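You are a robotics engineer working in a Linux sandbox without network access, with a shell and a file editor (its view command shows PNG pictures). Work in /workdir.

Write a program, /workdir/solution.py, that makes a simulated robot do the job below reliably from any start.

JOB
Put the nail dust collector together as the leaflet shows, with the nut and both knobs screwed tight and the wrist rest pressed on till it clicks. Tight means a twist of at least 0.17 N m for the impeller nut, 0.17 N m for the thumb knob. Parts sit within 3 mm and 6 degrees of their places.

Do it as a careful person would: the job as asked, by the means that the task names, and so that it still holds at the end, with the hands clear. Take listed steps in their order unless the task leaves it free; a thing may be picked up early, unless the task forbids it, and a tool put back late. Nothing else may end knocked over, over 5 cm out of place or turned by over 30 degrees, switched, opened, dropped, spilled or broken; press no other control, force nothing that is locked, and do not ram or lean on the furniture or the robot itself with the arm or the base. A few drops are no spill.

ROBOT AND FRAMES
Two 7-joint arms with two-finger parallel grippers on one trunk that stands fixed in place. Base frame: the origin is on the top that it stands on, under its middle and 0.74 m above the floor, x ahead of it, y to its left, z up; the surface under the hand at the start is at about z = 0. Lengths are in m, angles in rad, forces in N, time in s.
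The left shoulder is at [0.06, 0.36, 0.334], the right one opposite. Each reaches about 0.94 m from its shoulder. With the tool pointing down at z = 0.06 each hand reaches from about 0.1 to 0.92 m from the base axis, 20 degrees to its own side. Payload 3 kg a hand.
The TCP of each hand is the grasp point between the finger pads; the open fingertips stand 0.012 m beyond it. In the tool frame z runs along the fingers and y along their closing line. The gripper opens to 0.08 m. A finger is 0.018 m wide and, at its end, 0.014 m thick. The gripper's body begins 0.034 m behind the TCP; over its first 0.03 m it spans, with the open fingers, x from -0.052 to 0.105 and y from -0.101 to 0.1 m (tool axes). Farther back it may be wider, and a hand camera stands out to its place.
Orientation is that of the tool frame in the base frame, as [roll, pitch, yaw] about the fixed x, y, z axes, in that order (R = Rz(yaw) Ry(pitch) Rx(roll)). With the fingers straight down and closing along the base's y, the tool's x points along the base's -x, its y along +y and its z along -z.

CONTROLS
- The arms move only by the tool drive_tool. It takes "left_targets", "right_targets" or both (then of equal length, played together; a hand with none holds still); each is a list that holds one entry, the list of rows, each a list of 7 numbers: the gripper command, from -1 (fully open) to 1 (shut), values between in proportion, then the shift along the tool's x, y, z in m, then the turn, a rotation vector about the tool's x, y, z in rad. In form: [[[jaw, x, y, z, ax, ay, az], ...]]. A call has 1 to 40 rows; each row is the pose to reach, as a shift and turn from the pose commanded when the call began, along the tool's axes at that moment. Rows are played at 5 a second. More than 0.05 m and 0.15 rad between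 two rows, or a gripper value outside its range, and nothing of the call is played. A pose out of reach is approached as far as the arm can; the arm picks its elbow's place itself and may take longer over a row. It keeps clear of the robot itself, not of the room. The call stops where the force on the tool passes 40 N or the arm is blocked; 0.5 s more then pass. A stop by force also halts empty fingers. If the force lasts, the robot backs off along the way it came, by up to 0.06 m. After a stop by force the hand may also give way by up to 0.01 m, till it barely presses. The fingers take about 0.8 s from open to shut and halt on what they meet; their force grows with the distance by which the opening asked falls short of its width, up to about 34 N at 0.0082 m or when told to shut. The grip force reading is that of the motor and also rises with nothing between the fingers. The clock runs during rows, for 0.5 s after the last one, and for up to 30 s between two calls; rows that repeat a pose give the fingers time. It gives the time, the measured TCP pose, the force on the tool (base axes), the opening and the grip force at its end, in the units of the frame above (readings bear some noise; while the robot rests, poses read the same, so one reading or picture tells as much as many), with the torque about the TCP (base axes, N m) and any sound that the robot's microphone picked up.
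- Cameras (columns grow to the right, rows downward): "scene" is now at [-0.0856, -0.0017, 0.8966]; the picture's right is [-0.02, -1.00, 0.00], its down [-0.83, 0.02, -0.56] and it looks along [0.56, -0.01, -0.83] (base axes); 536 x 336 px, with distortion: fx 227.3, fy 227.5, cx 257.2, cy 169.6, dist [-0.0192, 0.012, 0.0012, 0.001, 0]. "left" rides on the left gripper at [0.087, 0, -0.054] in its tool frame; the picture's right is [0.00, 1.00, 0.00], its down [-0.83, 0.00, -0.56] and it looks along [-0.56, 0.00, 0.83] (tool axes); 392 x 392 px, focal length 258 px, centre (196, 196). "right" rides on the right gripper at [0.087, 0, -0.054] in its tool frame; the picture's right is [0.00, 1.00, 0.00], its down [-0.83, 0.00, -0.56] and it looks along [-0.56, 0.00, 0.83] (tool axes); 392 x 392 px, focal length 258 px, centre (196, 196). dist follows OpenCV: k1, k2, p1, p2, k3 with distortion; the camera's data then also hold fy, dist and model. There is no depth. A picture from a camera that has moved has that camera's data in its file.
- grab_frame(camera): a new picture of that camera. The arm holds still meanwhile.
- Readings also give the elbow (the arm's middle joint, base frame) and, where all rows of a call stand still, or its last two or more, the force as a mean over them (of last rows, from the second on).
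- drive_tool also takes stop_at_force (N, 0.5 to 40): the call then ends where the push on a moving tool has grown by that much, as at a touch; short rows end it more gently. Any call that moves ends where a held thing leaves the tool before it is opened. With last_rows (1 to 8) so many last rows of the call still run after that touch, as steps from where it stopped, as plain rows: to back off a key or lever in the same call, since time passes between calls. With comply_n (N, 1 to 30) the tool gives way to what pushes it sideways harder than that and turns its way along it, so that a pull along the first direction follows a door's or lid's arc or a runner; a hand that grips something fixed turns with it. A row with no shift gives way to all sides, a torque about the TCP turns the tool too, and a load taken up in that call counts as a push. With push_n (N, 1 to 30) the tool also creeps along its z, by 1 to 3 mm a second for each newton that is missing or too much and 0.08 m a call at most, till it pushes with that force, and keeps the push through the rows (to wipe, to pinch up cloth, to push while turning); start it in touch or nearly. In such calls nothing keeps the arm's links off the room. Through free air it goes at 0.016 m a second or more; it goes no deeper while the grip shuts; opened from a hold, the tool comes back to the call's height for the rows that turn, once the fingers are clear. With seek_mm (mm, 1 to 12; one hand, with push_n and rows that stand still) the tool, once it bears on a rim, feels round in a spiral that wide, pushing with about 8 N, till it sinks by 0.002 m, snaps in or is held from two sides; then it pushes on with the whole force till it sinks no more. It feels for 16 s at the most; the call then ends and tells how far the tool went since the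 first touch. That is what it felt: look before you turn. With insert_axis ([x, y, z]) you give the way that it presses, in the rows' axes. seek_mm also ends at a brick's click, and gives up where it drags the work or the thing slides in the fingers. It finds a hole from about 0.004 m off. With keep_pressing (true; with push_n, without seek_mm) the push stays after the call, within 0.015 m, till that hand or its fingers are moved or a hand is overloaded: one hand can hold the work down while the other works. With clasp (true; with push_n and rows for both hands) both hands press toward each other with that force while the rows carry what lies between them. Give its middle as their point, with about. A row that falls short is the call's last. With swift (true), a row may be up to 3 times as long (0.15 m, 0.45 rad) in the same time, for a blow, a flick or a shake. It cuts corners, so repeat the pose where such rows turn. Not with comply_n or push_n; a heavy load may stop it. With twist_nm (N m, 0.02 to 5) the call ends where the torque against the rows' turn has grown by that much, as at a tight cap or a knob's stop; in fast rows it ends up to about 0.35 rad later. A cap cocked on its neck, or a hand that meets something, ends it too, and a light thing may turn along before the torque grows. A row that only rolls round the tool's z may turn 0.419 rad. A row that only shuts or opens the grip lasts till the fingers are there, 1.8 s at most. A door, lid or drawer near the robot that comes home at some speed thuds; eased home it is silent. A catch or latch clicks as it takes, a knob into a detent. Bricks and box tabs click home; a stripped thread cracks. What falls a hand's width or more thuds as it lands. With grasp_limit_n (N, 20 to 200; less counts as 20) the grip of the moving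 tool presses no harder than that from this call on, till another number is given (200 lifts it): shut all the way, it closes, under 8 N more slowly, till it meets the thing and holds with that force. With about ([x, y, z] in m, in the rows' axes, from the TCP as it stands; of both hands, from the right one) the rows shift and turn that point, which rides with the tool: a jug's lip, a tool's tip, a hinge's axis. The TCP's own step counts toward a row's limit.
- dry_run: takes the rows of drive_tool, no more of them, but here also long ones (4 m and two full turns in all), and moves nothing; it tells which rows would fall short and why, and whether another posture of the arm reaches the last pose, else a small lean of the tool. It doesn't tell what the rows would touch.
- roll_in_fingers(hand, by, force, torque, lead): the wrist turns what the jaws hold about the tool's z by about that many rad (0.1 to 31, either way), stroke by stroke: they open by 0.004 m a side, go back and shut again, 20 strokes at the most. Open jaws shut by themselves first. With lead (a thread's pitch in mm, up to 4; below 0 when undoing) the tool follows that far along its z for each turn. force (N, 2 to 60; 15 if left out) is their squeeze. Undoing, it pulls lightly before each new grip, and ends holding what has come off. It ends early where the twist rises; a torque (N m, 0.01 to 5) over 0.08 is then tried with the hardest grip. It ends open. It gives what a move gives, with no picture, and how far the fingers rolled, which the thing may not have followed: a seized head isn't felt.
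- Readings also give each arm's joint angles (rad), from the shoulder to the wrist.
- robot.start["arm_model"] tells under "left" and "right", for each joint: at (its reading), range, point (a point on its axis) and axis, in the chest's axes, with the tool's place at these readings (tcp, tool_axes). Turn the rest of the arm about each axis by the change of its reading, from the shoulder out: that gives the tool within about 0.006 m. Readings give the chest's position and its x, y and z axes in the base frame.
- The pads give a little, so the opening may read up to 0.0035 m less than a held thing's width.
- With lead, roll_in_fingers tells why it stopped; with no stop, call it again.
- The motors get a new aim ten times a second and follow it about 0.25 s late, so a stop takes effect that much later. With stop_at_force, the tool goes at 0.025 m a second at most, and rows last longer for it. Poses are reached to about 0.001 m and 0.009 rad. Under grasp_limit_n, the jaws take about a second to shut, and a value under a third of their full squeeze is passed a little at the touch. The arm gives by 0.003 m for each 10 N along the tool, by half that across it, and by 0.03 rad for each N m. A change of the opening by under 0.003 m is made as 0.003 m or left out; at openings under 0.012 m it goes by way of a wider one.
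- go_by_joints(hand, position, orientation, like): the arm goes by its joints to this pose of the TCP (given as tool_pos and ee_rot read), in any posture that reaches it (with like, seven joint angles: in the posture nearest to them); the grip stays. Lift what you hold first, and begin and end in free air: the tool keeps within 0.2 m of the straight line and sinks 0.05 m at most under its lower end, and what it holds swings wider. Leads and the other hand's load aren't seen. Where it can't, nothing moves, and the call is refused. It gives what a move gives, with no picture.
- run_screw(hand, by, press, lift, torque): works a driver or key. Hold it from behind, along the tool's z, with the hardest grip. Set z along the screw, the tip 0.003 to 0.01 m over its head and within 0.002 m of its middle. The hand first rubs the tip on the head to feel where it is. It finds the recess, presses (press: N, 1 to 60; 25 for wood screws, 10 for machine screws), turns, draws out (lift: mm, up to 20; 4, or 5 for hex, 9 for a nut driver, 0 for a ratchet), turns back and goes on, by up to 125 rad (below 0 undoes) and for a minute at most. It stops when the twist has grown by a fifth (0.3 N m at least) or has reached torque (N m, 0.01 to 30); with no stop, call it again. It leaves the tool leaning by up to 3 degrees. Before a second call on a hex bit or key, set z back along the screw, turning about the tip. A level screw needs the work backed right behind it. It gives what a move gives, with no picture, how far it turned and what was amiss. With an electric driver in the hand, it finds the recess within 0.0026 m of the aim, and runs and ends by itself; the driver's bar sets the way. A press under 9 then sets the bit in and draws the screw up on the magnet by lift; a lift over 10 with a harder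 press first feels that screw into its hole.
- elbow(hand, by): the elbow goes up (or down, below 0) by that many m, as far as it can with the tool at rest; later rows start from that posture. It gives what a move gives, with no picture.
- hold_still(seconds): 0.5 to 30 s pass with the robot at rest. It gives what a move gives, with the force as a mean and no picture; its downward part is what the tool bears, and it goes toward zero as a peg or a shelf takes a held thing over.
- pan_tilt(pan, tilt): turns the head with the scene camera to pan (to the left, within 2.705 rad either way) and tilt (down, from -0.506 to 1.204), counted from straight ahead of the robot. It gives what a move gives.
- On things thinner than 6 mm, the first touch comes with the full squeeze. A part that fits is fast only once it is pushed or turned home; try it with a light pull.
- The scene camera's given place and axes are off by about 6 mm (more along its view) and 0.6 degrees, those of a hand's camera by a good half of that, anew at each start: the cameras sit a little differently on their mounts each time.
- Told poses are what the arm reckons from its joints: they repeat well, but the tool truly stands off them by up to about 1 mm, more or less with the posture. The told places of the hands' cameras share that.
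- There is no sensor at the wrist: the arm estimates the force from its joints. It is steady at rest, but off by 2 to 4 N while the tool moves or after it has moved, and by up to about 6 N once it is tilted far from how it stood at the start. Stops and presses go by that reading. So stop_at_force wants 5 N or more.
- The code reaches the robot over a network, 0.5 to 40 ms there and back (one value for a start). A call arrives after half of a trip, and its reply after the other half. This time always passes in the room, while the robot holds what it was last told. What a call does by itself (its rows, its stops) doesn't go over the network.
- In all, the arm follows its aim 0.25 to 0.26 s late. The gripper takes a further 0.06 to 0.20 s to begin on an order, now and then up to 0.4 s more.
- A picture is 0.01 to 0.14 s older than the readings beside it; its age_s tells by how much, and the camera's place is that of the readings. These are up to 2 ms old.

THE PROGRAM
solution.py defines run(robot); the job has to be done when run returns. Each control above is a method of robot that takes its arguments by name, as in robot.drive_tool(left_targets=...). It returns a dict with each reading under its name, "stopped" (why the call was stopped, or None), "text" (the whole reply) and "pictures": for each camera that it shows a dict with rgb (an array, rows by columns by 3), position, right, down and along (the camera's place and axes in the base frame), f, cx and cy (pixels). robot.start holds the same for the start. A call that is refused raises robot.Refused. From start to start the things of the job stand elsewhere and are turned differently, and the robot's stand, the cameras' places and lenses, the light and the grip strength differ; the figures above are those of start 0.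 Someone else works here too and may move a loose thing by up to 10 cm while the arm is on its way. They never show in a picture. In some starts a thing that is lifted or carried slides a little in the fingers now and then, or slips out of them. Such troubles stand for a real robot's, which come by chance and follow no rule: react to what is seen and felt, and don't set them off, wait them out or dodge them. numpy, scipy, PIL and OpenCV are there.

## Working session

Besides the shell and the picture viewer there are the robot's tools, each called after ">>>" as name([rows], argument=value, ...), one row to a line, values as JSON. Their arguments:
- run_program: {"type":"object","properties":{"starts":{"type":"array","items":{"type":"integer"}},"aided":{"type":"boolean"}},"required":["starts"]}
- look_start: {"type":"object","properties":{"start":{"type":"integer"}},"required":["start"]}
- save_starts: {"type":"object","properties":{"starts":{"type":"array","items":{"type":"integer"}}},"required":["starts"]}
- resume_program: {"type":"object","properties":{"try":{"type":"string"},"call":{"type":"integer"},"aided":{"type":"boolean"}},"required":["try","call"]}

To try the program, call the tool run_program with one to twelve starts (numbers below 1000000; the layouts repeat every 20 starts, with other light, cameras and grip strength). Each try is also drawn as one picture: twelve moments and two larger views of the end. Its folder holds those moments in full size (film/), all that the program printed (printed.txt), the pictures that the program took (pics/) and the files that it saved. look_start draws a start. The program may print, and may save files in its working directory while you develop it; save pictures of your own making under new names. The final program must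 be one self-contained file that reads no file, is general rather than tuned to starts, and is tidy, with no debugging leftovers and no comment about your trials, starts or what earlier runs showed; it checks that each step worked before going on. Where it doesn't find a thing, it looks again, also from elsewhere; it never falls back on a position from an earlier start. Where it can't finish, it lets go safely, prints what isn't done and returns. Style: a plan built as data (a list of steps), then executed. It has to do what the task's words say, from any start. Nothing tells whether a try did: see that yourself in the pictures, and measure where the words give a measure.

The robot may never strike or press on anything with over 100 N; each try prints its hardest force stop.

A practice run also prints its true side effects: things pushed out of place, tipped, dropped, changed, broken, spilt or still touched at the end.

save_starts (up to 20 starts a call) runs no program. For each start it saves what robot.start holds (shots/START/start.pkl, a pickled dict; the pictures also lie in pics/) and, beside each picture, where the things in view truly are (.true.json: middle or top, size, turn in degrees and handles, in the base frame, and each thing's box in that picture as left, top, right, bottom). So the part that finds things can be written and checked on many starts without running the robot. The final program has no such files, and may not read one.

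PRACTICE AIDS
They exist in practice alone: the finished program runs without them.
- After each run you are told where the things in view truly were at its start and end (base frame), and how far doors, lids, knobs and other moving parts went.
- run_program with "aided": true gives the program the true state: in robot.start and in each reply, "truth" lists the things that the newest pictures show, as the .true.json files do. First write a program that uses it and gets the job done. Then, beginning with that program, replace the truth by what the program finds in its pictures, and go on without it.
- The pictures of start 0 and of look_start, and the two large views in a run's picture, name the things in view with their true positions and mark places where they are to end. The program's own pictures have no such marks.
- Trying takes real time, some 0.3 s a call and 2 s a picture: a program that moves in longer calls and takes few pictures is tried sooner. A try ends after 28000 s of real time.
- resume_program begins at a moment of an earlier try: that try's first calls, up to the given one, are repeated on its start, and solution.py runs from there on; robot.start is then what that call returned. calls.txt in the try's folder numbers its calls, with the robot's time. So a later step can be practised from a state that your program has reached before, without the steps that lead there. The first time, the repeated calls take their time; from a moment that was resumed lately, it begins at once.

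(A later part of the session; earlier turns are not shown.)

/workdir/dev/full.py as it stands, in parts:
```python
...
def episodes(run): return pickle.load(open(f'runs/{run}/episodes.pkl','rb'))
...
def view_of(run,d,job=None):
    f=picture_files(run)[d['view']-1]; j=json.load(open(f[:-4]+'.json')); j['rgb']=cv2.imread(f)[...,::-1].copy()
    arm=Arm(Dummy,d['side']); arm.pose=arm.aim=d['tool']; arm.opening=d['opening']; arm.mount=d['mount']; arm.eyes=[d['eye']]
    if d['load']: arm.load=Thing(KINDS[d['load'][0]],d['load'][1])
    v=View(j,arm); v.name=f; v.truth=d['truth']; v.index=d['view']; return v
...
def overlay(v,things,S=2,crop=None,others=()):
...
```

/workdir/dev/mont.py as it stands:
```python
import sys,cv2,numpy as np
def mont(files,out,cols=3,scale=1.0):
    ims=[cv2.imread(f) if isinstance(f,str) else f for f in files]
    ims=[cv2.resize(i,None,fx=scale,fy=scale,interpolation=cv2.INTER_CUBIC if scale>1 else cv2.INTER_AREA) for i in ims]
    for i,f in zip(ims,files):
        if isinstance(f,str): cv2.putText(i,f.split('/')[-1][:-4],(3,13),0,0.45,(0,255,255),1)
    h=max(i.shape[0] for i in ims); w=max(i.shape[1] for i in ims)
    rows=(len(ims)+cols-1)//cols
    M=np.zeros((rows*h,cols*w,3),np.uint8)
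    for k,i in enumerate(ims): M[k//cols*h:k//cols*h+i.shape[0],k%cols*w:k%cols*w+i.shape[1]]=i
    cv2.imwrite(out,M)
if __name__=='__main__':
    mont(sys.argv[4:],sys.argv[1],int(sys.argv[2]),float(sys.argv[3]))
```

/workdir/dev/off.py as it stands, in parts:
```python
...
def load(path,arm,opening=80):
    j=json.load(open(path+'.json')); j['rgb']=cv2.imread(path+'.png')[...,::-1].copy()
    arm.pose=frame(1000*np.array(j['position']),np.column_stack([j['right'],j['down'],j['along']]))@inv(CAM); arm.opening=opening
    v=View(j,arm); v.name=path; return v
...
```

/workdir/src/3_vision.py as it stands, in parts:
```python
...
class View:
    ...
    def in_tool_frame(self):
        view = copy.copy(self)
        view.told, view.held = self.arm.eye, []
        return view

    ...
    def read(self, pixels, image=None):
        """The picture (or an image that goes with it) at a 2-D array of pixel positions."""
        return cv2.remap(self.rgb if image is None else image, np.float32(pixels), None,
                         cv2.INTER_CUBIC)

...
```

```bash
cd /workdir && for s in 0 1 3 12; do echo "=== $s"; python3 dev/lg.py 019_start$s 0 9999 steps; done
```

```text
=== 0
0 0 carry_out impeller on the shaft
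54 104 -> identify impeller(517.4 -348.4 6.1 h0.0 t0.5) sup0.82 sc679.13
72 125 -> check_load (-0.3 0.0 22.5 h0.0 t0.0) xfit [-0.03 -0.23] 0.85 trueoff [-0.43 -0.21  0.17] tilt 0
80 139 -> insert impeller after 16 calls, off [-0.3  -0.42 -0.07] grip 34.8
88 150 -> look_at_seat impeller(513.9 -75.8 16.5 h86.1 t0.3) sup0.74 sc450.40
88 150 carry_out impeller nut tight
109 195 -> identify nut(619.3 -211.6 -0.5 h-179.5 t0.0) sup0.66 sc111.33
120 208 stand_up right
133 230 -> identify nut(608.1 -80.4 59.2 h85.7 t0.0) sup0.59 sc84.88
149 250 -> check_load (0.1 0.0 16.1 h0.0 t0.1) xfit [-0.27 -0.17] 0.63 trueoff [-0.65  0.26 -0.71] tilt 0
157 260 -> insert nut after 14 calls, off [0.1  0.58 1.11] grip 34.8
174 445 -> look_at_seat nut(512.1 -75.4 35.2 h86.3 t0.5) sup0.62 sc96.64
174 445 carry_out filter in its pocket
192 485 -> identify filter(453.8 322.8 5.6 h130.3 t0.1) sup0.80 sc908.56
204 500 SETBACK the filter slipped out of the fingers
206 504 carry_out filter in its pocket
225 543 -> look_at_seat None
243 584 -> identify filter(467.2 232.0 5.4 h142.2 t0.0) sup0.82 sc945.68
253 598 SETBACK the filter slipped out of the fingers
255 601 carry_out filter in its pocket
274 641 -> look_at_seat None
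292 683 -> identify filter(466.9 232.6 5.7 h142.9 t0.1) sup0.76 sc819.93
311 708 -> check_load (1.0 0.0 29.4 h0.0 t0.1) xfit [-0.28 -0.07] 0.79 trueoff [ 0.35  0.07 -0.29] tilt 0
321 722 -> insert filter after 19 calls, off [-0.9   0.71  0.6 ] grip 34.8
329 733 -> look_at_seat filter(513.1 -75.8 53.2 h86.9 t0.1) sup0.79 sc828.95
329 733 carry_out grille over the studs
346 769 -> identify grille(637.3 274.5 5.6 h89.8 t0.4) sup0.65 sc444.99
363 791 -> check_load (-0.2 0.0 29.9 h0.0 t0.1) xfit [-0.18 -0.01] 0.78 trueoff [-0.04  0.39  0.01] tilt 0
371 804 -> insert grille after 15 calls, off [-0.39  0.37  0.59] grip 34.8
379 816 -> look_at_seat grille(513.2 -76.4 59.0 h87.1 t0.1) sup0.71 sc440.87
379 816 carry_out first knob tight
397 851 -> identify knob(401.1 -215.5 27.5 h-120.0 t179.5) sup0.75 sc241.26
407 865 hand_over right
412 875 -> check_load (-0.4 0.0 -1.1 h0.0 t179.9) xfit [-0.48 -0.1 ] 0.62 trueoff [0.42 0.7  0.18] tilt 89
424 894 stand_up left
438 921 -> identify knob(605.3 -82.5 59.5 h86.2 t0.0) sup0.65 sc107.57
454 942 -> check_load (0.0 0.0 28.0 h0.0 t0.1) xfit [-0.54 -0.03] 0.71 trueoff [-0.88  0.01 -0.84] tilt 0
462 953 -> insert knob after 14 calls, off [0.63 0.07 0.75] grip 35.0
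479 1144 -> look_at_seat knob(517.0 2.5 62.8 h86.2 t1.8) sup0.62 sc98.36
479 1144 carry_out second knob tight
497 1179 -> identify knob(426.6 -366.9 5.1 h-0.2 t0.0) sup0.67 sc129.23
514 1200 -> check_load (-0.4 0.0 27.5 h0.0 t0.0) xfit [-0.44 -0.09] 0.67 trueoff [-0.58 -0.36 -1.3 ] tilt 1
522 1211 -> insert knob after 15 calls, off [-0.44 -0.08  0.8 ] grip 35.0
539 1404 -> look_at_seat knob(505.2 -152.6 62.6 h85.9 t0.4) sup0.58 sc84.38
539 1404 carry_out wrist rest clicked on
558 1439 -> identify wrist rest(621.3 -417.7 7.0 h107.2 t0.3) sup0.88 sc327.47
569 1451 SETBACK the wrist rest slipped out of the fingers
571 1456 carry_out wrist rest clicked on
590 1490 -> look_at_seat None
609 1527 -> identify wrist rest(617.7 -417.5 7.1 h107.8 t1.1) sup0.87 sc322.74
626 1548 -> check_load (-0.0 0.0 23.7 h0.0 t0.1) xfit [ 0.34 -0.27] 0.81 trueoff [-0.43 -0.27  1.26] tilt 1
635 1560 -> insert wrist rest after 16 calls, off [0.1  0.39 0.14] grip 35.0
649 1582 -> look_at_seat wrist rest(604.7 -82.4 60.9 h86.3 t2.3) sup0.79 sc272.89
650 1585 END cpu 174.736998097
=== 1
0 0 carry_out impeller on the shaft
54 106 -> identify impeller(474.3 -439.4 5.9 h-0.0 t0.2) sup0.87 sc757.90
72 127 -> check_load (0.1 0.0 22.2 h0.0 t0.1) xfit [-0.31 -0.24] 0.86 trueoff [-0.17 -0.09 -0.39] tilt 0
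80 141 -> insert impeller after 16 calls, off [ 0.65 -0.42  0.29] grip 40.4
88 153 -> look_at_seat impeller(506.4 -87.7 16.0 h91.3 t0.3) sup0.85 sc540.15
88 153 carry_out impeller nut tight
108 195 -> identify knob(519.4 -291.6 5.1 h-176.5 t0.0) sup0.68 sc136.49
114 203 -> identify nut(467.0 -318.4 5.0 h179.0 t0.0) sup0.68 sc118.18
133 228 -> check_load (-0.6 0.0 15.2 h0.0 t0.1) xfit [ 0.17 -0.23] 0.68 trueoff [ 0.05 -0.46 -0.94] tilt 0
146 243 -> insert nut after 22 calls, off [-0.52  0.32  1.24] grip 40.5
163 436 -> look_at_seat nut(504.6 -87.0 35.2 h91.3 t1.7) sup0.65 sc108.84
163 436 carry_out filter in its pocket
181 476 -> identify filter(423.9 311.6 5.9 h52.4 t0.2) sup0.84 sc990.53
199 500 -> check_load (0.1 0.0 29.9 h0.0 t0.2) xfit [-0.78  0.25] 0.84 trueoff [-0.38  0.62 -0.5 ] tilt 0
209 513 -> insert filter after 18 calls, off [-0.3  0.6  0.4] grip 40.5
217 526 -> look_at_seat filter(504.0 -88.2 53.8 h91.5 t0.1) sup0.85 sc964.37
217 526 carry_out grille over the studs
234 565 -> identify grille(630.0 290.6 5.7 h166.0 t0.2) sup0.78 sc631.34
251 589 -> check_load (0.0 0.0 28.8 h0.0 t0.1) xfit [-0.    0.23] 0.85 trueoff [ 1.69 -0.53 -0.23] tilt 0
259 602 -> insert grille after 15 calls, off [-0.54  0.23  0.44] grip 40.5
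267 613 -> look_at_seat grille(504.1 -87.9 59.5 h91.6 t0.3) sup0.79 sc592.86
267 613 carry_out first knob tight
286 653 -> identify knob(519.2 -291.8 5.0 h91.0 t0.0) sup0.70 sc146.99
303 674 -> check_load (-0.4 0.0 27.8 h0.0 t0.0) xfit [-0.92 -0.26] 0.73 trueoff [-0.1   0.26 -0.8 ] tilt 0
316 690 -> insert knob after 20 calls, off [1.03 0.32 1.1 ] grip 40.5
333 881 -> look_at_seat knob(502.9 -10.4 62.9 h91.6 t1.3) sup0.66 sc114.23
333 881 carry_out second knob tight
352 921 -> identify knob(624.6 -215.4 -0.7 h-179.5 t0.0) sup0.70 sc145.43
369 943 -> check_load (0.1 0.0 26.7 h0.0 t0.1) xfit [-1.15 -0.26] 0.71 trueoff [-0.25  0.27 -1.04] tilt 0
377 954 -> insert knob after 15 calls, off [0.35 0.2  1.24] grip 40.7
394 1147 -> look_at_seat knob(504.6 -164.6 62.8 h91.0 t0.9) sup0.63 sc102.89
394 1147 carry_out wrist rest clicked on
413 1183 -> identify wrist rest(654.9 -389.9 7.3 h132.0 t0.2) sup0.85 sc316.81
430 1204 -> check_load (-0.5 0.0 23.8 h0.0 t0.0) xfit [ 0.98 -0.1 ] 0.84 trueoff [0.26 0.42 0.92] tilt 2
439 1216 -> insert wrist rest after 16 calls, off [ 0.13 -0.23 -0.92] grip 40.7
453 1238 -> look_at_seat wrist rest(596.8 -86.1 61.1 h91.1 t5.4) sup0.82 sc290.89
454 1241 END cpu 101.05370691
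=== 3
0 0 carry_out impeller on the shaft
54 104 -> identify impeller(513.3 -398.4 6.1 h0.0 t0.2) sup0.87 sc754.77
72 125 -> check_load (0.3 0.0 22.7 h0.0 t0.1) xfit [-0.34 -0.14] 0.86 trueoff [-0.06 -1.02 -0.18] tilt 0
80 139 -> insert impeller after 16 calls, off [-0.53 -0.28  0.17] grip 38.4
88 150 -> look_at_seat impeller(468.0 -153.6 16.3 h84.9 t0.3) sup0.87 sc582.70
88 150 carry_out impeller nut tight
108 193 -> identify knob(643.1 -536.6 -0.3 h-176.5 t0.0) sup0.74 sc159.72
114 200 -> identify knob(559.4 -268.7 27.9 h150.5 t177.8) sup0.77 sc252.94
121 213 -> identify None
128 227 -> identify nut(445.2 -304.7 4.8 h89.6 t32.8) sup0.68 sc120.01
139 246 stand_up right
156 278 -> identify nut(561.4 -85.3 59.8 h-5.3 t0.0) sup0.60 sc91.73
172 298 -> check_load (2.4 0.0 20.4 h0.0 t18.6) xfit [-0.61  0.23] 0.51 trueoff [-0.56 -0.79 -4.16] tilt 1
180 307 -> insert nut after 14 calls, off [-0.09  0.32 -1.58] grip 38.6
197 494 -> look_at_seat nut(467.8 -152.4 35.3 h84.9 t1.8) sup0.71 sc127.85
197 494 carry_out filter in its pocket
216 535 -> identify filter(465.0 220.1 5.7 h-169.2 t0.2) sup0.83 sc962.47
235 559 -> check_load (-0.4 0.0 29.6 h0.0 t0.4) xfit [-0.15  0.06] 0.81 trueoff [ 0.33  0.01 -0.35] tilt 0
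245 572 -> insert filter after 19 calls, off [-0.52  0.08  0.15] grip 38.6
253 584 -> look_at_seat filter(468.2 -153.5 53.6 h86.2 t0.3) sup0.80 sc884.16
253 584 carry_out grille over the studs
270 624 -> identify grille(616.3 142.9 5.6 h88.2 t0.2) sup0.69 sc504.53
287 647 -> check_load (0.3 0.0 28.2 h0.0 t0.0) xfit [-0.19  0.11] 0.80 trueoff [ 0.85 -0.46 -0.61] tilt 0
410 793 SETBACK the grille does not find its seat
419 808 carry_out grille over the studs
436 842 -> look_at_seat None
456 885 -> identify grille(616.3 141.9 5.3 h88.5 t0.1) sup0.73 sc557.60
459 889 SETBACK the grille is not where it was
461 893 carry_out grille over the studs
479 929 -> look_at_seat None
498 970 -> identify grille(532.2 147.7 5.5 h91.3 t0.2) sup0.75 sc577.97
516 996 -> check_load (0.2 0.0 29.0 h0.0 t0.0) xfit [0.69 0.23] 0.48 trueoff [ 0.54 -0.6   3.  ] tilt 0
524 1008 -> insert grille after 16 calls, off [-0.36  0.58 -2.6 ] grip 38.6
532 1020 -> look_at_seat grille(468.3 -152.6 59.2 h85.8 t0.1) sup0.77 sc507.75
532 1020 carry_out first knob tight
554 1061 -> identify knob(559.4 -268.4 27.6 h-77.1 t179.1) sup0.74 sc227.84
566 1080 hand_over right
569 1085 -> check_load (0.6 0.0 1.0 h0.0 t165.2) xfit [ 0.46 -0.11] 0.61 trueoff [-0.53  1.03 -0.69] tilt 92
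581 1104 stand_up left
596 1132 -> identify knob(560.4 -160.0 59.8 h87.3 t0.0) sup0.71 sc148.53
612 1152 -> check_load (-0.1 0.0 26.8 h0.0 t0.3) xfit [-0.28 -0.01] 0.74 trueoff [-0.38 -0.78 -0.72] tilt 1
620 1162 -> insert knob after 14 calls, off [ 0.59 -0.36  0.42] grip 38.6
637 1355 -> look_at_seat knob(473.6 -75.0 63.1 h85.0 t0.1) sup0.63 sc101.90
637 1355 carry_out second knob tight
655 1392 -> identify knob(643.2 -536.4 -0.5 h93.6 t0.0) sup0.73 sc153.23
672 1414 -> check_load (0.8 0.0 26.5 h0.0 t0.3) xfit [-0.42 -0.04] 0.73 trueoff [ 0.18  0.07 -0.96] tilt 0
680 1425 -> insert knob after 15 calls, off [-0.06  0.42  0.96] grip 38.6
697 1616 -> look_at_seat knob(459.5 -229.7 62.9 h84.7 t1.8) sup0.65 sc109.29
697 1616 carry_out wrist rest clicked on
715 1648 -> identify wrist rest(630.4 -417.3 7.2 h73.3 t2.4) sup0.82 sc295.86
732 1670 -> check_load (0.3 0.0 23.4 h0.0 t0.0) xfit [ 0.39 -0.26] 0.86 trueoff [-1.   -0.42  1.12] tilt 2
746 1687 -> insert wrist rest after 21 calls, off [ 0.42  0.45 -1.22] grip 38.6
760 1708 -> look_at_seat wrist rest(559.5 -161.7 61.1 h84.8 t4.7) sup0.83 sc297.20
761 1711 END cpu 153.618649084
=== 12
0 0 carry_out impeller on the shaft
52 101 -> identify impeller(377.0 -170.7 6.2 h-0.0 t0.7) sup0.81 sc672.27
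70 125 -> check_load (-0.4 0.0 22.4 h0.0 t0.4) xfit [-0.01  0.03] 0.80 trueoff [ 1.08 -0.3  -0.25] tilt 1
78 139 -> insert impeller after 16 calls, off [ 0.87 -0.44 -0.05] grip 37.5
86 149 -> look_at_seat impeller(431.9 5.4 16.4 h88.5 t0.4) sup0.80 sc505.60
86 149 carry_out impeller nut tight
103 187 -> identify knob(494.1 -228.1 5.1 h91.2 t0.0) sup0.68 sc137.47
109 196 -> identify nut(457.6 -174.5 5.2 h-0.0 t0.0) sup0.64 sc104.26
128 221 -> check_load (-0.3 0.0 15.9 h0.0 t0.0) xfit [0.06 0.12] 0.67 trueoff [ 0.98  0.89 -1.01] tilt 0
136 232 -> insert nut after 17 calls, off [0.07 0.12 1.11] grip 37.7
153 447 -> look_at_seat nut(430.3 5.7 34.9 h88.5 t1.5) sup0.66 sc112.74
153 447 carry_out filter in its pocket
171 487 -> identify filter(425.2 307.6 5.8 h91.4 t0.1) sup0.87 sc1049.67
189 511 -> check_load (0.1 0.0 29.4 h0.0 t0.1) xfit [-0.62  0.08] 0.82 trueoff [ 0.56  0.44 -0.72] tilt 0
199 525 -> insert filter after 18 calls, off [-0.12  0.09  0.42] grip 37.7
207 537 -> look_at_seat filter(431.7 4.8 53.9 h87.8 t0.1) sup0.84 sc957.77
207 537 carry_out grille over the studs
224 573 -> identify grille(576.2 311.9 5.8 h91.5 t0.2) sup0.76 sc608.87
241 595 -> check_load (0.1 0.0 29.6 h0.0 t0.3) xfit [-0.35 -0.31] 0.84 trueoff [ 0.64 -0.35 -0.27] tilt 1
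249 608 -> insert grille after 15 calls, off [0.07 0.89 0.06] grip 37.7
257 619 -> look_at_seat grille(432.3 5.2 59.6 h88.1 t0.2) sup0.80 sc625.28
257 619 carry_out first knob tight
273 651 -> identify knob(494.3 -228.1 5.0 h0.0 t0.0) sup0.68 sc135.25
291 674 -> check_load (0.5 0.0 25.8 h0.0 t0.4) xfit [-0.25  0.09] 0.70 trueoff [-0.11  0.28 -1.42] tilt 0
299 684 -> insert knob after 16 calls, off [ 0.28 -0.26  1.32] grip 37.7
316 877 -> look_at_seat knob(432.0 82.6 62.6 h88.8 t0.3) sup0.67 sc115.42
316 877 carry_out second knob tight
338 920 -> identify knob(556.3 -111.6 11.2 h45.3 t87.9) sup0.66 sc147.03
338 920 SETBACK there is no room to grip the knob
341 928 carry_out second knob tight
361 964 -> identify knob(556.3 -111.4 11.2 h44.9 t87.2) sup0.63 sc137.23
361 964 SETBACK there is no room to grip the knob
364 972 carry_out second knob tight
384 1007 -> identify knob(556.5 -111.7 11.8 h46.5 t89.2) sup0.67 sc147.62
384 1007 SETBACK there is no room to grip the knob
387 1016 carry_out second knob tight
407 1052 -> identify knob(556.6 -111.9 12.0 h47.5 t91.1) sup0.64 sc134.26
407 1052 SETBACK there is no room to grip the knob
410 1061 carry_out second knob tight
430 1095 -> identify knob(556.5 -111.6 11.9 h47.2 t88.9) sup0.68 sc148.97
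430 1095 SETBACK there is no room to grip the knob
433 1103 carry_out second knob tight
453 1139 -> identify knob(556.4 -111.4 11.6 h45.5 t87.3) sup0.64 sc147.21
453 1139 SETBACK there is no room to grip the knob
456 1148 END cpu 142.277810662
```

View /workdir/runs/019_start12/film.png

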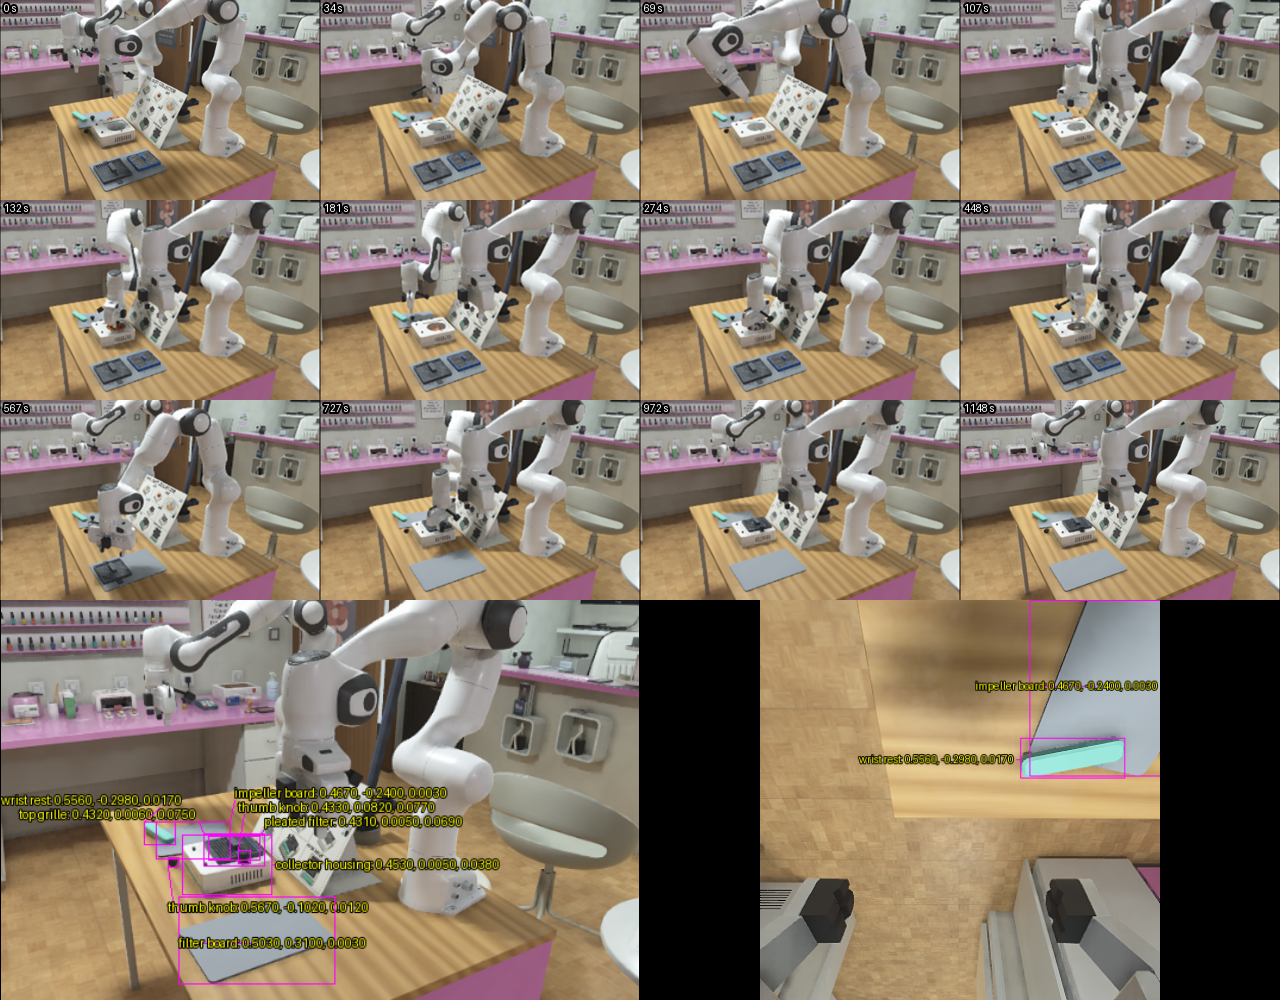

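```bash
cd /workdir && python3 dev/lg.py 019_start3 270 330 full | cut -c1-230; echo ...;  python3 dev/lg.py 019_start3 400 425 full | cut -c1-230
```

```text
270 624 identify grille(615.2 148.3 3.0 h90.0 t0.0) sup0.00 sc0.40
270 624 best [71, 72, 73] grille(616.3 142.9 5.6 h88.2 t0.2) sup0.69 sc504.53 | next sup0.31 sc-55 t4 0.1s truth [([0.616, 0.143, 0.021], 88.0, 0)]
270 624 -> identify grille(616.3 142.9 5.6 h88.2 t0.2) sup0.69 sc504.53
270 624 pick left grille(616.3 142.9 5.6 h88.2 t0.2) sup0.69 sc504.53
271 626 l n2  (615.2 148.8 104.5 h-156.9 t0.3) f[0.2 -1.4 -0.6] m[0.29 0.0 0.26] w62.1 e67
272 628 l n10  (616.4 142.9 73.9 h-91.9 t0.2) f[-0.5 0.3 1.5] m[0.04 0.12 0.12] w62.1 e37
273 628 fit [71, 72, 73, 74] grille(616.5 142.9 5.6 h88.3 t0.1) sup0.71 sc663.64 truth [([0.616, 0.143, 0.021], 88.0, 0)]
273 628 fit [74] grille(616.5 142.9 5.6 h88.3 t0.1) sup0.72 sc152.47 truth [([0.616, 0.143, 0.021], 88.0, 0)]
274 629 l n2  (616.3 142.9 73.9 h-91.9 t0.2) f[-0.5 0.6 1.3] m[0.01 0.12 0.13] w32.0 e37
275 631 l n6 F (617.0 143.3 53.6 h-91.9 t0.2) f[-0.7 -1.8 1.2] m[0.2 0.14 0.05] w32.0 e38
276 632 l n3 F (615.8 143.6 42.4 h-91.9 t0.2) f[-0.4 -1.4 1.5] m[0.32 0.08 0.17] w32.0 e38
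277 633 l n2 F (616.7 142.9 37.7 h-91.5 t0.1) f[-0.6 -1.1 0.0] m[0.3 -0.13 0.21] w32.0 e35
278 634 l n2 F (616.8 142.6 34.0 h-91.5 t0.2) f[-1.1 -0.9 -0.3] m[0.15 -0.18 0.13] w32.0 e35
279 635 l n2  (616.8 142.6 33.8 h-92.0 t0.1) f[-2.2 -0.3 0.9] m[-0.02 -0.21 0.08] w18.6 e35
280 636 l n2  (616.5 143.0 64.0 h-92.0 t0.2) f[0.0 -1.3 -3.0] m[0.27 0.04 0.07] w18.6 e35
280 636 -> pick load (0.3 0.0 28.2 h0.0 t0.0)
280 636 insert left grille over the studs
281 637 l n3  (616.4 143.2 124.5 h-92.0 t0.1) f[-2.1 -1.4 -2.5] m[0.32 -0.16 0.16] w18.6 e31
282 641 l n12  (467.8 -152.2 137.6 h-175.4 t0.2) f[-1.0 0.5 -1.8] m[0.05 -0.15 0.07] w18.6 e84
284 644 l n13  (468.3 -152.3 137.4 h-85.8 t0.1) f[-2.2 -0.9 -1.8] m[0.14 -0.2 0.23] w18.6 e42
286 647 l n13  (468.1 -152.5 137.6 h4.2 t0.2) f[-0.5 -0.8 -1.1] m[0.21 -0.05 0.03] w18.6 e4
287 647 measure_housing
287 647 fit [75, 76, 77] housing(467.9 -153.3 0.0 h85.3 t0.0) sup0.79 sc102.59 truth [([0.49, -0.156, 0.038], 85.0, 0)]
287 647 fit [77] housing(467.9 -153.3 0.0 h85.3 t0.0) sup0.78 sc52.69 truth [([0.49, -0.156, 0.038], 85.0, 0)]
287 647 check_load left
287 647 fit [75, 76, 77] grille(0.0 0.1 28.5 h0.4 t180.0) sup0.81 sc376.45 truth [([0.467, -0.153, 0.125], -176.0, 0)]
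287 647 best [75, 76, 77] grille(-0.1 0.1 28.5 h-0.3 t179.8) sup0.81 sc378.81 | next sup0.68 sc293 t180 0.6s truth [([0.467, -0.153, 0.125], -176.0, 0)]
287 647 -> check_load (0.3 0.0 28.2 h0.0 t0.0) xfit [-0.19  0.11] 0.80 trueoff [ 0.85 -0.46 -0.61] tilt 0
288 651 l n14  (468.1 -152.6 121.7 h-94.5 t0.1) f[0.5 -0.8 -0.8] m[0.22 -0.01 -0.08] w18.2 e46
289 652 l n3 F (467.9 -152.5 114.1 h-94.5 t0.1) f[-0.4 -1.1 0.5] m[0.19 0.05 0.2] w18.2 e46
290 653 l n2 F (467.8 -153.4 109.9 h-94.5 t0.1) f[-0.4 -0.7 0.5] m[0.18 0.0 0.12] w18.2 e46
291 654 l n1 F (467.9 -153.6 107.3 h-95.0 t0.1) f[-0.6 -0.9 0.4] m[0.27 -0.09 0.19] w18.2 e46
292 654 l n1 F (467.8 -153.6 105.1 h-95.0 t0.1) f[-1.2 -1.0 -0.1] m[0.08 -0.16 0.26] w18.2 e47
293 655 l n1 F (468.2 -153.4 103.5 h-94.5 t0.1) f[-0.8 -0.7 -0.2] m[0.02 -0.33 0.26] w18.2 e47
294 658 l n15 F (468.2 -153.7 92.1 h-94.5 t0.0) f[-2.4 0.4 1.5] m[0.39 -0.32 0.12] w18.2 e47 stopped in row 11 (left): TOUCH
295 659 l n2  (468.1 -153.4 108.2 h-94.5 t0.3) f[-1.0 -1.7 -2.7] m[0.25 -0.03 0.09] w18.2 e46
296 660 l n1 F (468.3 -153.3 106.9 h-94.5 t0.3) f[-0.8 -1.4 -2.1] m[0.24 -0.05 0.02] w18.2 e46
297 660 l n1 F (467.3 -153.4 105.8 h-94.5 t0.3) f[-0.8 -1.9 -1.5] m[0.31 0.06 0.05] w18.2 e47
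298 661 l n1 F (467.5 -153.3 104.7 h-94.7 t0.2) f[0.1 -2.3 -1.3] m[0.23 0.07 -0.02] w18.2 e47
299 664 l n15 F (467.7 -153.6 92.0 h-94.6 t0.1) f[-2.3 -0.3 1.3] m[0.0 -0.17 0.26] w18.2 e47 stopped in row 12 (left): TOUCH
300 665 l n2  (467.3 -153.6 108.1 h-94.5 t0.2) f[-1.6 -1.1 -2.7] m[0.26 -0.22 0.09] w18.2 e47
301 666 l n1 F (467.7 -152.4 106.7 h-94.5 t0.2) f[-1.5 -1.1 -1.7] m[0.28 -0.03 0.08] w18.2 e47
302 666 l n1 F (467.8 -152.8 106.0 h-95.1 t0.2) f[-1.5 -1.7 -0.7] m[0.13 -0.06 0.19] w18.2 e47
303 667 l n1 F (468.0 -153.1 105.4 h-94.6 t0.1) f[-1.4 -2.3 0.4] m[0.05 -0.08 0.24] w18.2 e47
304 670 l n15 F (467.9 -153.1 92.1 h-94.6 t0.1) f[-1.5 -1.5 1.2] m[-0.02 -0.15 0.36] w18.2 e47 stopped in row 12 (left): TOUCH
305 671 l n2  (468.2 -152.0 108.0 h-94.5 t0.1) f[-1.2 -1.0 -2.1] m[0.22 -0.07 0.08] w18.2 e46
306 671 l n1 F (467.9 -153.4 106.6 h-94.6 t0.1) f[-1.7 -0.9 -1.1] m[0.19 -0.1 0.18] w18.2 e46
307 672 l n1 F (467.8 -154.4 106.3 h-94.6 t0.1) f[-1.1 -0.5 -1.4] m[0.11 0.03 0.12] w18.2 e46
308 673 l n1 F (467.3 -154.5 105.0 h-94.9 t0.3) f[-0.9 -0.9 -1.2] m[0.23 -0.09 0.01] w18.2 e47
309 676 l n15 F (467.9 -154.8 92.4 h-94.9 t0.1) f[-1.2 -0.6 0.3] m[0.12 -0.17 0.16] w18.2 e48 stopped in row 12 (left): TOUCH
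310 677 l n2  (466.9 -154.1 107.1 h-94.9 t0.3) f[-1.2 -1.0 -2.2] m[0.18 0.01 0.11] w18.2 e48
311 677 l n1 F (466.3 -154.1 106.8 h-94.9 t0.2) f[-1.0 -1.2 -1.7] m[0.24 0.05 0.21] w18.2 e48
312 678 l n1 F (467.0 -153.8 106.2 h-94.6 t0.4) f[-0.7 -1.4 -1.6] m[0.21 0.03 0.19] w18.2 e47
313 679 l n1 F (467.1 -153.7 104.8 h-94.7 t0.4) f[0.0 -1.6 -1.5] m[0.28 0.02 0.08] w18.2 e48
314 682 l n16 F (467.6 -154.7 92.4 h-94.6 t0.1) f[-1.7 -0.8 0.1] m[0.28 -0.19 0.1] w18.2 e49 stopped in row 12 (left): TOUCH
315 683 l n2  (467.1 -154.9 107.3 h-94.5 t0.1) f[-1.7 -1.1 -2.7] m[0.26 -0.12 0.23] w18.2 e47
316 683 l n1 F (466.8 -152.9 106.8 h-94.5 t0.1) f[-1.5 -1.7 -2.9] m[0.37 -0.06 0.3] w18.2 e47
317 684 l n1 F (466.7 -153.1 106.0 h-94.6 t0.1) f[-1.0 -2.2 -1.5] m[0.45 -0.14 0.18] w18.2 e47
318 685 l n1 F (467.0 -153.5 105.1 h-94.8 t0.4) f[-1.0 -3.2 0.1] m[0.47 -0.15 0.15] w18.2 e47
319 688 l n15 F (467.1 -153.6 92.2 h-94.8 t0.0) f[-0.9 -1.9 -0.3] m[0.24 -0.23 0.17] w18.2 e48 stopped in row 12 (left): TOUCH
320 689 l n2  (466.6 -153.7 107.4 h-94.8 t0.0) f[-1.3 -2.3 -3.8] m[0.56 -0.05 0.14] w18.2 e47
321 689 l n1 F (468.0 -152.7 107.4 h-94.8 t0.0) f[-1.6 -2.6 -3.6] m[0.48 -0.17 0.14] w18.2 e48
322 690 l n1 F (469.0 -153.0 105.9 h-94.8 t0.0) f[-1.5 -2.5 -2.4] m[0.32 -0.08 -0.02] w18.2 e48
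323 691 l n1 F (468.6 -153.4 105.5 h-94.5 t0.1) f[-2.5 -3.0 0.1] m[0.0 -0.1 0.07] w18.2 e48
324 693 l n15 F (468.4 -153.8 92.4 h-94.5 t0.2) f[-1.3 -0.6 1.1] m[0.14 -0.16 0.17] w18.2 e48 stopped in row 11 (left): TOUCH
325 694 l n2  (468.2 -152.7 107.4 h-94.5 t0.4) f[-0.9 -0.5 -1.6] m[0.17 0.08 0.24] w18.2 e47
326 695 l n1 F (468.3 -152.7 107.3 h-94.5 t0.4) f[-0.9 -0.6 -1.7] m[0.18 0.08 0.25] w18.2 e47
327 696 l n1 F (468.4 -153.0 106.0 h-94.5 t0.2) f[-1.0 -0.8 -0.6] m[0.21 0.2 0.17] w18.2 e47
328 696 l n1 F (469.3 -153.0 105.0 h-94.6 t0.5) f[-1.6 -0.6 0.3] m[0.15 0.11 0.13] w18.2 e49
329 699 l n16 F (468.9 -153.2 92.2 h-94.9 t0.1) f[-2.5 -1.0 0.9] m[0.09 -0.06 0.15] w18.2 e48 stopped in row 12 (left): TOUCH
330 700 l n2  (469.2 -152.4 107.9 h-94.8 t0.1) f[-1.6 -1.2 -2.1] m[0.18 -0.04 0.1] w18.2 e47
...
400 781 l n2  (468.6 -151.6 106.8 h-94.7 t0.4) f[-1.7 -2.2 -2.8] m[0.41 -0.05 0.0] w18.2 e50
401 781 l n1 F (466.4 -153.2 106.8 h-94.3 t0.3) f[-1.1 -1.9 -2.5] m[0.38 0.04 -0.07] w18.2 e50
402 782 l n1 F (466.9 -153.2 106.1 h-94.5 t0.3) f[-0.4 -2.3 -1.5] m[0.39 0.12 -0.02] w18.2 e50
403 783 l n1 F (466.4 -153.9 105.6 h-94.7 t0.4) f[1.1 -2.0 0.1] m[0.35 -0.05 -0.24] w18.2 e50
404 786 l n16 F (466.9 -153.4 92.1 h-94.8 t0.2) f[0.1 -1.9 0.6] m[0.26 -0.14 0.09] w18.2 e51 stopped in row 12 (left): TOUCH
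405 787 l n2  (465.4 -153.7 107.9 h-94.8 t0.1) f[-0.7 -1.7 -2.5] m[0.34 0.02 0.11] w18.2 e50
406 787 l n1 F (467.3 -152.4 106.8 h-94.4 t0.2) f[-0.6 -1.8 -1.4] m[0.36 -0.04 0.21] w18.2 e50
407 788 l n1 F (467.1 -152.6 105.7 h-94.4 t0.1) f[-0.7 -2.4 -1.0] m[0.24 0.07 0.25] w18.2 e50
408 789 l n1 F (467.5 -152.1 105.8 h-94.5 t0.1) f[-0.9 -4.6 1.2] m[0.24 0.05 0.1] w18.2 e50
409 792 l n15 F (467.3 -152.6 92.2 h-94.7 t0.1) f[-1.5 -1.9 1.3] m[0.05 -0.28 0.1] w18.2 e51 stopped in row 12 (left): TOUCH
410 793 l n2  (467.6 -151.2 107.2 h-94.6 t0.0) f[-1.2 -0.9 -2.8] m[0.07 -0.05 0.11] w18.2 e50
410 793 SETBACK the grille does not find its seat
410 793 let_go
411 794 l n3  (467.2 -151.7 147.2 h-94.6 t0.0) f[-1.7 -1.8 -2.1] m[0.22 -0.12 0.25] w18.2 e48
411 794 put_down left
412 796 l n10  (618.6 143.3 80.7 h-92.3 t0.2) f[-0.6 -2.2 0.0] m[0.35 0.09 0.26] w18.2 e40
413 797 l n2  (615.9 141.6 63.2 h-91.8 t0.2) f[-1.1 -1.5 -0.6] m[0.19 0.0 -0.04] w18.2 e41
414 801 l n22 F (616.1 141.6 38.2 h-91.8 t0.1) f[-1.2 0.0 1.0] m[0.01 0.08 0.27] w18.2 e41 stopped in row 16 (left): TOUCH
415 802 l n2  (616.1 141.6 38.3 h-91.8 t0.1) f[-1.1 -0.2 0.5] m[0.08 0.08 0.31] w18.2 e41
416 803 l n2  (616.1 141.6 38.2 h-91.8 t0.1) f[-1.1 -0.2 1.0] m[0.1 0.11 0.32] w30.4 e41
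417 804 l n2  (616.2 141.7 78.6 h-91.8 t0.0) f[-1.3 -1.0 -0.4] m[0.22 0.03 0.21] w30.4 e40
418 805 l n2  (616.1 141.8 79.8 h-91.8 t0.1) f[-1.2 -0.7 -0.8] m[0.21 -0.07 0.13] w30.4 e40
419 808 l n13  (469.4 469.3 330.8 h0.1 t0.3) f[-0.7 -1.5 -1.2] m[0.21 0.11 0.17] w30.4 e2
419 808 carry_out grille over the studs
419 808 survey
420 810 l n2  (469.5 469.2 330.7 h0.1 t0.3) f[-0.8 -1.5 -1.2] m[0.21 0.12 0.16] w79.7 e2
421 811 l n7  (589.4 288.4 347.8 h-0.1 t34.0) f[-1.2 -0.3 -2.1] m[0.07 0.18 0.13] w79.7 e15
423 813 l n7  (469.8 469.7 330.8 h0.0 t0.2) f[-2.0 -1.1 -0.9] m[0.34 0.05 0.14] w79.7 e2
424 814 r n2  (470.9 -468.7 329.7 h0.2 t0.3) f[0.6 0.4 -0.6] m[0.07 0.08 0.07] w79.7 e25
425 818 r n12  (559.9 -60.1 346.1 h-0.1 t34.2) f[-0.9 0.1 -0.9] m[-0.22 0.11 0.04] w79.7 e51
```

```bash
cd /workdir && for s in 0 1 3; do echo == $s; grep -n "best.*wrist rest" runs/019_start$s/log.txt | tail -1 | cut -c1-300; done; python3 dev/lg.py 019_start1 436 454 full | cut -c1-260
```

```text
== 0
842:[ 649 1582.0]   best [152, 153, 154] wrist rest(604.7 -82.4 60.9 h86.3 t2.3) mid[605.1 -82.4  71.9] sup0.79 sc272.89 | next [] 0.1s truth [([0.605, -0.083, 0.071], -94.0, 0)]
== 1
594:[ 453 1238.0]   best [107, 108, 109] wrist rest(596.8 -86.1 61.1 h91.1 t5.4) mid[597.9 -86.   72.1] sup0.82 sc290.89 | next [] 0.2s truth [([0.597, -0.086, 0.071], 91.0, 0)]
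== 3
952:[ 760 1708.8]   best [151, 152, 153] wrist rest(559.5 -161.7 61.1 h84.8 t4.7) mid[ 560.4 -161.7   72. ] sup0.83 sc297.20 | next [] 0.1s truth [([0.56, -0.163, 0.071], -95.0, 0)]
436 1212 r n1 F (596.9 -86.4 94.2 h91.2 t0.1) f[-0.1 -0.4 0.2] m[0.07 -0.04 -0.12] w33.2 e47
437 1213 r n1 F (598.1 -87.4 93.1 h91.2 t0.1) f[-0.6 -0.2 0.4] m[0.21 -0.06 -0.16] w33.2 e47
438 1215 r n9 F (597.6 -86.8 88.2 h91.1 t0.1) f[0.7 -0.3 1.6] m[0.09 0.07 -0.19] w33.2 e47 stopped in row 7 (right): TOUCH
439 1216 r n2  (597.7 -86.9 88.2 h91.1 t0.4) f[1.2 -0.1 1.3] m[0.11 0.13 -0.15] w41.2 e48
439 1216 -> insert wrist rest after 16 calls, off [ 0.13 -0.23 -0.92] grip 40.7
440 1217 r n3  (597.4 -87.3 127.5 h91.1 t0.4) f[0.2 -0.1 0.5] m[0.05 -0.04 -0.07] w41.2 e45
441 1218 r n2  (597.4 -87.2 127.4 h91.1 t0.4) f[0.2 0.1 0.7] m[0.02 -0.04 -0.07] w0.0 e45
442 1219 r n2  (597.6 -86.6 112.7 h91.1 t0.1) f[0.6 0.0 -0.1] m[0.1 -0.06 -0.06] w0.0 e46
443 1222 r n12 F (597.2 -86.5 96.2 h91.1 t0.1) f[0.0 0.7 2.0] m[0.2 0.13 0.0] w0.0 e47 stopped in row 11 (right): TOUCH
444 1224 r n8 {'push_n': 14} (597.3 -86.2 96.0 h91.1 t0.1) f[-5.4 -2.5 14.9] m[0.22 0.25 0.01] w0.0 e47
445 1226 r n8 {'push_n': 20} (597.2 -86.6 94.9 h91.2 t0.1) f[-6.6 -3.5 19.4] m[0.14 0.38 0.03] w0.0 e47 heard: snap
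445 1226 look_at_seat right wrist rest clicked on
446 1227 r n3  (597.9 -86.5 126.3 h91.1 t0.2) f[0.3 -0.3 -0.9] m[0.15 0.08 -0.08] w0.0 e45
447 1229 r n2  (597.9 -86.4 126.2 h91.1 t0.2) f[0.1 -0.4 -0.9] m[0.16 0.06 -0.08] w80.0 e45
448 1231 r n10  (597.0 -86.1 155.3 h155.7 t0.2) f[0.5 0.7 -0.5] m[0.13 0.01 -0.16] w80.0 e68
450 1234 r n13  (597.5 -86.0 156.2 h65.6 t0.4) f[1.8 -0.1 0.0] m[0.26 0.04 -0.21] w80.0 e34
452 1238 r n13  (597.5 -86.0 156.0 h-24.2 t0.2) f[0.0 1.0 -0.7] m[-0.1 -0.04 -0.05] w80.0 e6
453 1238 measure_housing
453 1238 fit [107, 108, 109] housing(503.5 -88.0 -0.0 h91.1 t0.0) sup0.88 sc155.41 truth [([0.525, -0.087, 0.038], 91.0, 0)]
453 1238 fit [109] housing(503.5 -88.0 -0.0 h91.1 t0.0) sup0.74 sc28.63 truth [([0.525, -0.087, 0.038], 91.0, 0)]
453 1238 best [107, 108, 109] wrist rest(596.8 -86.1 61.1 h91.1 t5.4) sup0.82 sc290.89 | next [] 0.2s truth [([0.597, -0.086, 0.071], 91.0, 0)]
453 1238 -> look_at_seat wrist rest(596.8 -86.1 61.1 h91.1 t5.4) sup0.82 sc290.89
453 1238 let_go
454 1241 r n13  (470.7 -469.8 331.5 h0.1 t0.4) f[0.4 -0.1 0.8] m[0.19 -0.09 -0.14] w80.0 e35
454 1241 END cpu 101.05370691
```

```bash
cd /workdir && python3 dev/lg.py 019_start3 160 181 full | cut -c1-200; python3 dev/lg.py 019_start3 503 525 full | cut -c1-200; cat > dev/d4.py <<'E'
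exec(open('dev/full.py').read())
run=sys.argv[1]; ims=[]
for ep in episodes(run):
    if ep['name']=='check_load' and ep['call'] in map(int,sys.argv[2:]):
        V=[view_of(run,d) for d in ep['args'][1]]
        for v in V:
            w=v.in_tool_frame(); ims.append(overlay(w,[v.arm.load],S=3 if v.arm.load.kind.stem else 1,crop=130 if v.arm.load.kind.stem else 390))
cv2.imwrite('/tmp/a.png',np.vstack([np.hstack([cv2.resize(i,(390,390)) for i in ims[k:k+3]]) for k in range(0,len(ims),3)]))
E
python3 dev/d4.py 019_start3 172 287 516
```

```text
160 284 r n2  (561.1 -86.0 115.2 h144.8 t0.0) f[-0.3 1.4 0.2] m[-0.2 0.18 0.1] w36.5 e45
161 285 r n5 F (561.0 -86.4 95.2 h144.9 t0.0) f[0.3 1.0 0.5] m[-0.07 0.22 0.02] w36.5 e48
162 286 r n3 F (561.4 -85.5 83.7 h144.8 t0.0) f[0.4 -0.1 -1.3] m[0.08 0.18 0.08] w36.5 e49
163 287 r n2 F (561.4 -85.8 79.2 h144.8 t0.0) f[0.0 -0.1 -1.0] m[0.19 0.06 0.14] w36.5 e50
164 288 r n2 F (561.5 -85.5 75.2 h144.8 t0.0) f[0.2 -0.3 -0.4] m[0.17 0.11 0.2] w36.5 e50
165 289 r n2  (561.5 -85.5 75.2 h144.8 t0.0) f[0.2 -0.3 -0.5] m[0.17 0.11 0.19] w23.4 e50
166 290 r n2  (561.2 -85.0 104.9 h144.8 t0.0) f[0.1 -0.2 -2.5] m[0.12 0.12 0.02] w23.4 e47
166 290 -> pick load (-0.1 0.0 15.4 h0.0 t0.0)
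166 290 insert right impeller nut tight
167 292 r n4  (468.5 -153.8 97.2 h162.7 t0.2) f[0.9 0.9 -0.8] m[-0.01 0.18 0.13] w23.4 e37
169 295 r n13  (468.5 -154.2 97.3 h73.0 t0.2) f[0.8 0.1 -0.7] m[-0.05 0.1 0.11] w23.0 e17
171 298 r n13  (468.7 -154.1 97.1 h-17.0 t0.1) f[0.9 1.4 -1.3] m[-0.06 0.18 0.17] w23.0 e1
172 298 measure_housing
172 298 fit [49, 50, 51] housing(468.4 -152.7 0.0 h85.0 t0.0) sup0.84 sc442.05 truth [([0.49, -0.156, 0.038], 85.0, 0)]
172 298 fit [51] housing(468.4 -152.7 0.0 h85.0 t0.0) sup0.86 sc174.57 truth [([0.49, -0.156, 0.038], 85.0, 0)]
172 298 check_load right
172 298 fit [49, 50, 51] nut(0.0 1.0 15.7 h0.0 t180.0) sup0.40 sc12.68 truth [([0.469, -0.155, 0.088], 91.0, 1)]
172 298 best [49, 50, 51] nut(2.4 2.1 20.4 h0.0 t161.4) sup0.52 sc48.46 | next sup0.56 sc40 t178 0.2s truth [([0.469, -0.155, 0.088], 91.0, 1)]
172 298 -> check_load (2.4 0.0 20.4 h0.0 t18.6) xfit [-0.61  0.23] 0.51 trueoff [-0.56 -0.79 -4.16] tilt 1
173 300 r n7  (463.7 -154.2 86.4 h10.1 t18.7) f[0.4 1.9 -1.3] m[0.04 0.23 0.13] w23.0 e46
174 301 r n2 F (463.9 -153.9 78.1 h10.1 t18.7) f[1.0 0.9 -0.4] m[0.17 0.14 0.05] w23.0 e52
175 302 r n1 F (464.7 -154.2 74.3 h9.9 t18.8) f[1.2 1.1 -0.7] m[0.05 0.22 0.0] w23.0 e53
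176 302 r n1 F (464.3 -153.8 70.9 h9.9 t18.8) f[1.9 2.0 -1.0] m[-0.16 0.19 0.07] w23.0 e55
177 303 r n1 F (464.1 -153.3 69.2 h9.9 t18.3) f[0.4 1.4 -1.4] m[0.12 0.0 -0.04] w23.0 e52
178 304 r n1 F (464.0 -152.8 68.2 h10.1 t18.5) f[0.2 1.6 -1.6] m[0.01 0.07 0.08] w23.0 e55
179 305 r n9 F (463.8 -153.2 63.6 h10.1 t18.5) f[0.4 0.4 -0.9] m[0.05 0.07 -0.04] w23.0 e59 stopped in row 6 (right): TOUCH
180 307 r n2  (464.9 -153.1 63.8 h10.1 t18.5) f[-0.4 0.7 -1.9] m[-0.02 0.08 0.0] w31.4 e58
180 307 -> insert nut after 14 calls, off [-0.09  0.32 -1.58] grip 38.6
181 308 r n3 F (469.0 -152.6 59.1 h10.1 t0.0) f[1.4 0.4 -1.7] m[0.08 0.2 0.03] w31.4 e35
503 978 l n5 F (533.1 147.6 54.4 h-88.7 t0.2) f[-2.0 -2.1 1.6] m[0.3 -0.06 0.17] w31.7 e51
504 979 l n3 F (532.5 147.5 43.7 h-88.7 t0.2) f[-1.9 -0.9 1.1] m[-0.03 -0.09 0.31] w31.7 e52
505 980 l n2 F (532.2 148.0 38.6 h-88.7 t0.2) f[-2.3 -1.1 0.3] m[0.19 -0.2 0.13] w31.7 e52
506 980 l n2 F (532.1 147.4 34.5 h-88.7 t0.4) f[-1.5 -1.6 0.3] m[0.28 0.0 0.17] w31.7 e52
507 982 l n2  (532.1 147.4 34.6 h-88.7 t0.5) f[-1.4 -1.9 0.4] m[0.29 -0.06 0.17] w18.6 e52
508 983 l n2  (532.0 146.9 64.7 h-88.7 t0.4) f[-0.7 -1.8 -1.8] m[0.36 -0.09 0.12] w18.6 e49
508 983 -> pick load (0.2 0.0 29.0 h0.0 t0.0)
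508 983 insert left grille over the studs
509 985 l n3  (532.0 146.8 125.7 h-88.7 t0.4) f[-1.0 -1.6 -1.2] m[0.27 0.12 -0.02] w18.6 e37
510 988 l n14  (469.0 -153.5 138.1 h175.2 t0.2) f[-0.3 -0.2 -1.9] m[0.27 0.02 0.17] w18.6 e105
511 990 elbow l n0 {'by': 0.02400436922745098} (468.9 -153.5 138.4 h174.7 t0.1) f[-0.5 -1.2 -2.2] m[0.23 0.07 0.2] w18.6 e36
513 993 l n13  (468.7 -153.4 138.6 h-95.4 t0.2) f[-1.7 -1.2 -2.5] m[0.23 -0.06 0.32] w18.6 e3
515 996 l n13  (468.8 -153.5 138.0 h-5.5 t0.1) f[-1.9 -0.9 -0.7] m[0.05 -0.07 0.22] w18.6 e42
516 996 measure_housing
516 996 fit [104, 105, 106] housing(467.8 -152.3 0.0 h85.3 t0.0) sup0.75 sc94.01 truth [([0.49, -0.155, 0.038], 85.0, 0)]
516 996 fit [106] housing(467.8 -152.3 0.0 h85.3 t0.0) sup0.79 sc56.60 truth [([0.49, -0.155, 0.038], 85.0, 0)]
516 996 check_load left
516 996 fit [104, 105, 106] grille(0.1 0.2 31.9 h0.4 t180.0) sup0.74 sc338.59 truth [([0.468, -0.154, 0.121], 174.0, 0)]
516 996 best [104, 105, 106] grille(-0.2 -0.1 32.3 h-0.5 t179.7) sup0.80 sc389.16 | next sup0.70 sc338 t180 0.5s truth [([0.468, -0.154, 0.121], 174.0, 0)]
516 996 -> check_load (0.2 0.0 29.0 h0.0 t0.0) xfit [0.69 0.23] 0.48 trueoff [ 0.54 -0.6   3.  ] tilt 0
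517 1000 l n13  (469.1 -153.3 122.9 h-94.2 t0.4) f[-0.7 -2.3 -0.7] m[0.23 0.01 0.13] w18.6 e2
518 1001 l n2 F (469.2 -153.2 115.2 h-94.7 t0.3) f[-0.9 -1.7 -0.8] m[0.24 -0.02 0.23] w18.6 e2
519 1002 l n2 F (468.3 -152.9 111.0 h-94.7 t0.4) f[-0.9 -0.9 -1.0] m[0.08 0.02 0.09] w18.6 e1
520 1002 l n1 F (467.7 -152.5 107.8 h-94.7 t0.4) f[-1.4 -0.8 -1.0] m[0.09 0.07 0.21] w18.6 e2
521 1003 l n1 F (467.7 -152.3 105.7 h-94.7 t0.3) f[-1.9 -0.5 -1.1] m[0.1 -0.16 0.09] w18.6 e2
522 1004 l n1 F (467.9 -152.3 105.5 h-94.7 t0.4) f[-1.6 -0.6 -0.9] m[0.12 -0.22 0.01] w18.6 e2
523 1007 l n15 F (468.3 -152.9 91.6 h-94.7 t0.1) f[-1.7 -0.9 0.1] m[0.12 -0.01 0.25] w18.6 e2 stopped in row 12 (left): TOUCH
524 1008 l n2  (468.4 -153.0 91.6 h-94.7 t0.4) f[-1.5 -0.8 0.0] m[0.08 -0.02 0.2] w26.6 e1
524 1008 -> insert grille after 16 calls, off [-0.36  0.58 -2.6 ] grip 38.6
524 1008 look_at_seat left grille over the studs
525 1009 l n3  (468.3 -152.3 131.4 h-94.7 t0.3) f[-1.0 -2.1 -1.5] m[0.24 0.15 0.21] w26.6 e1
```

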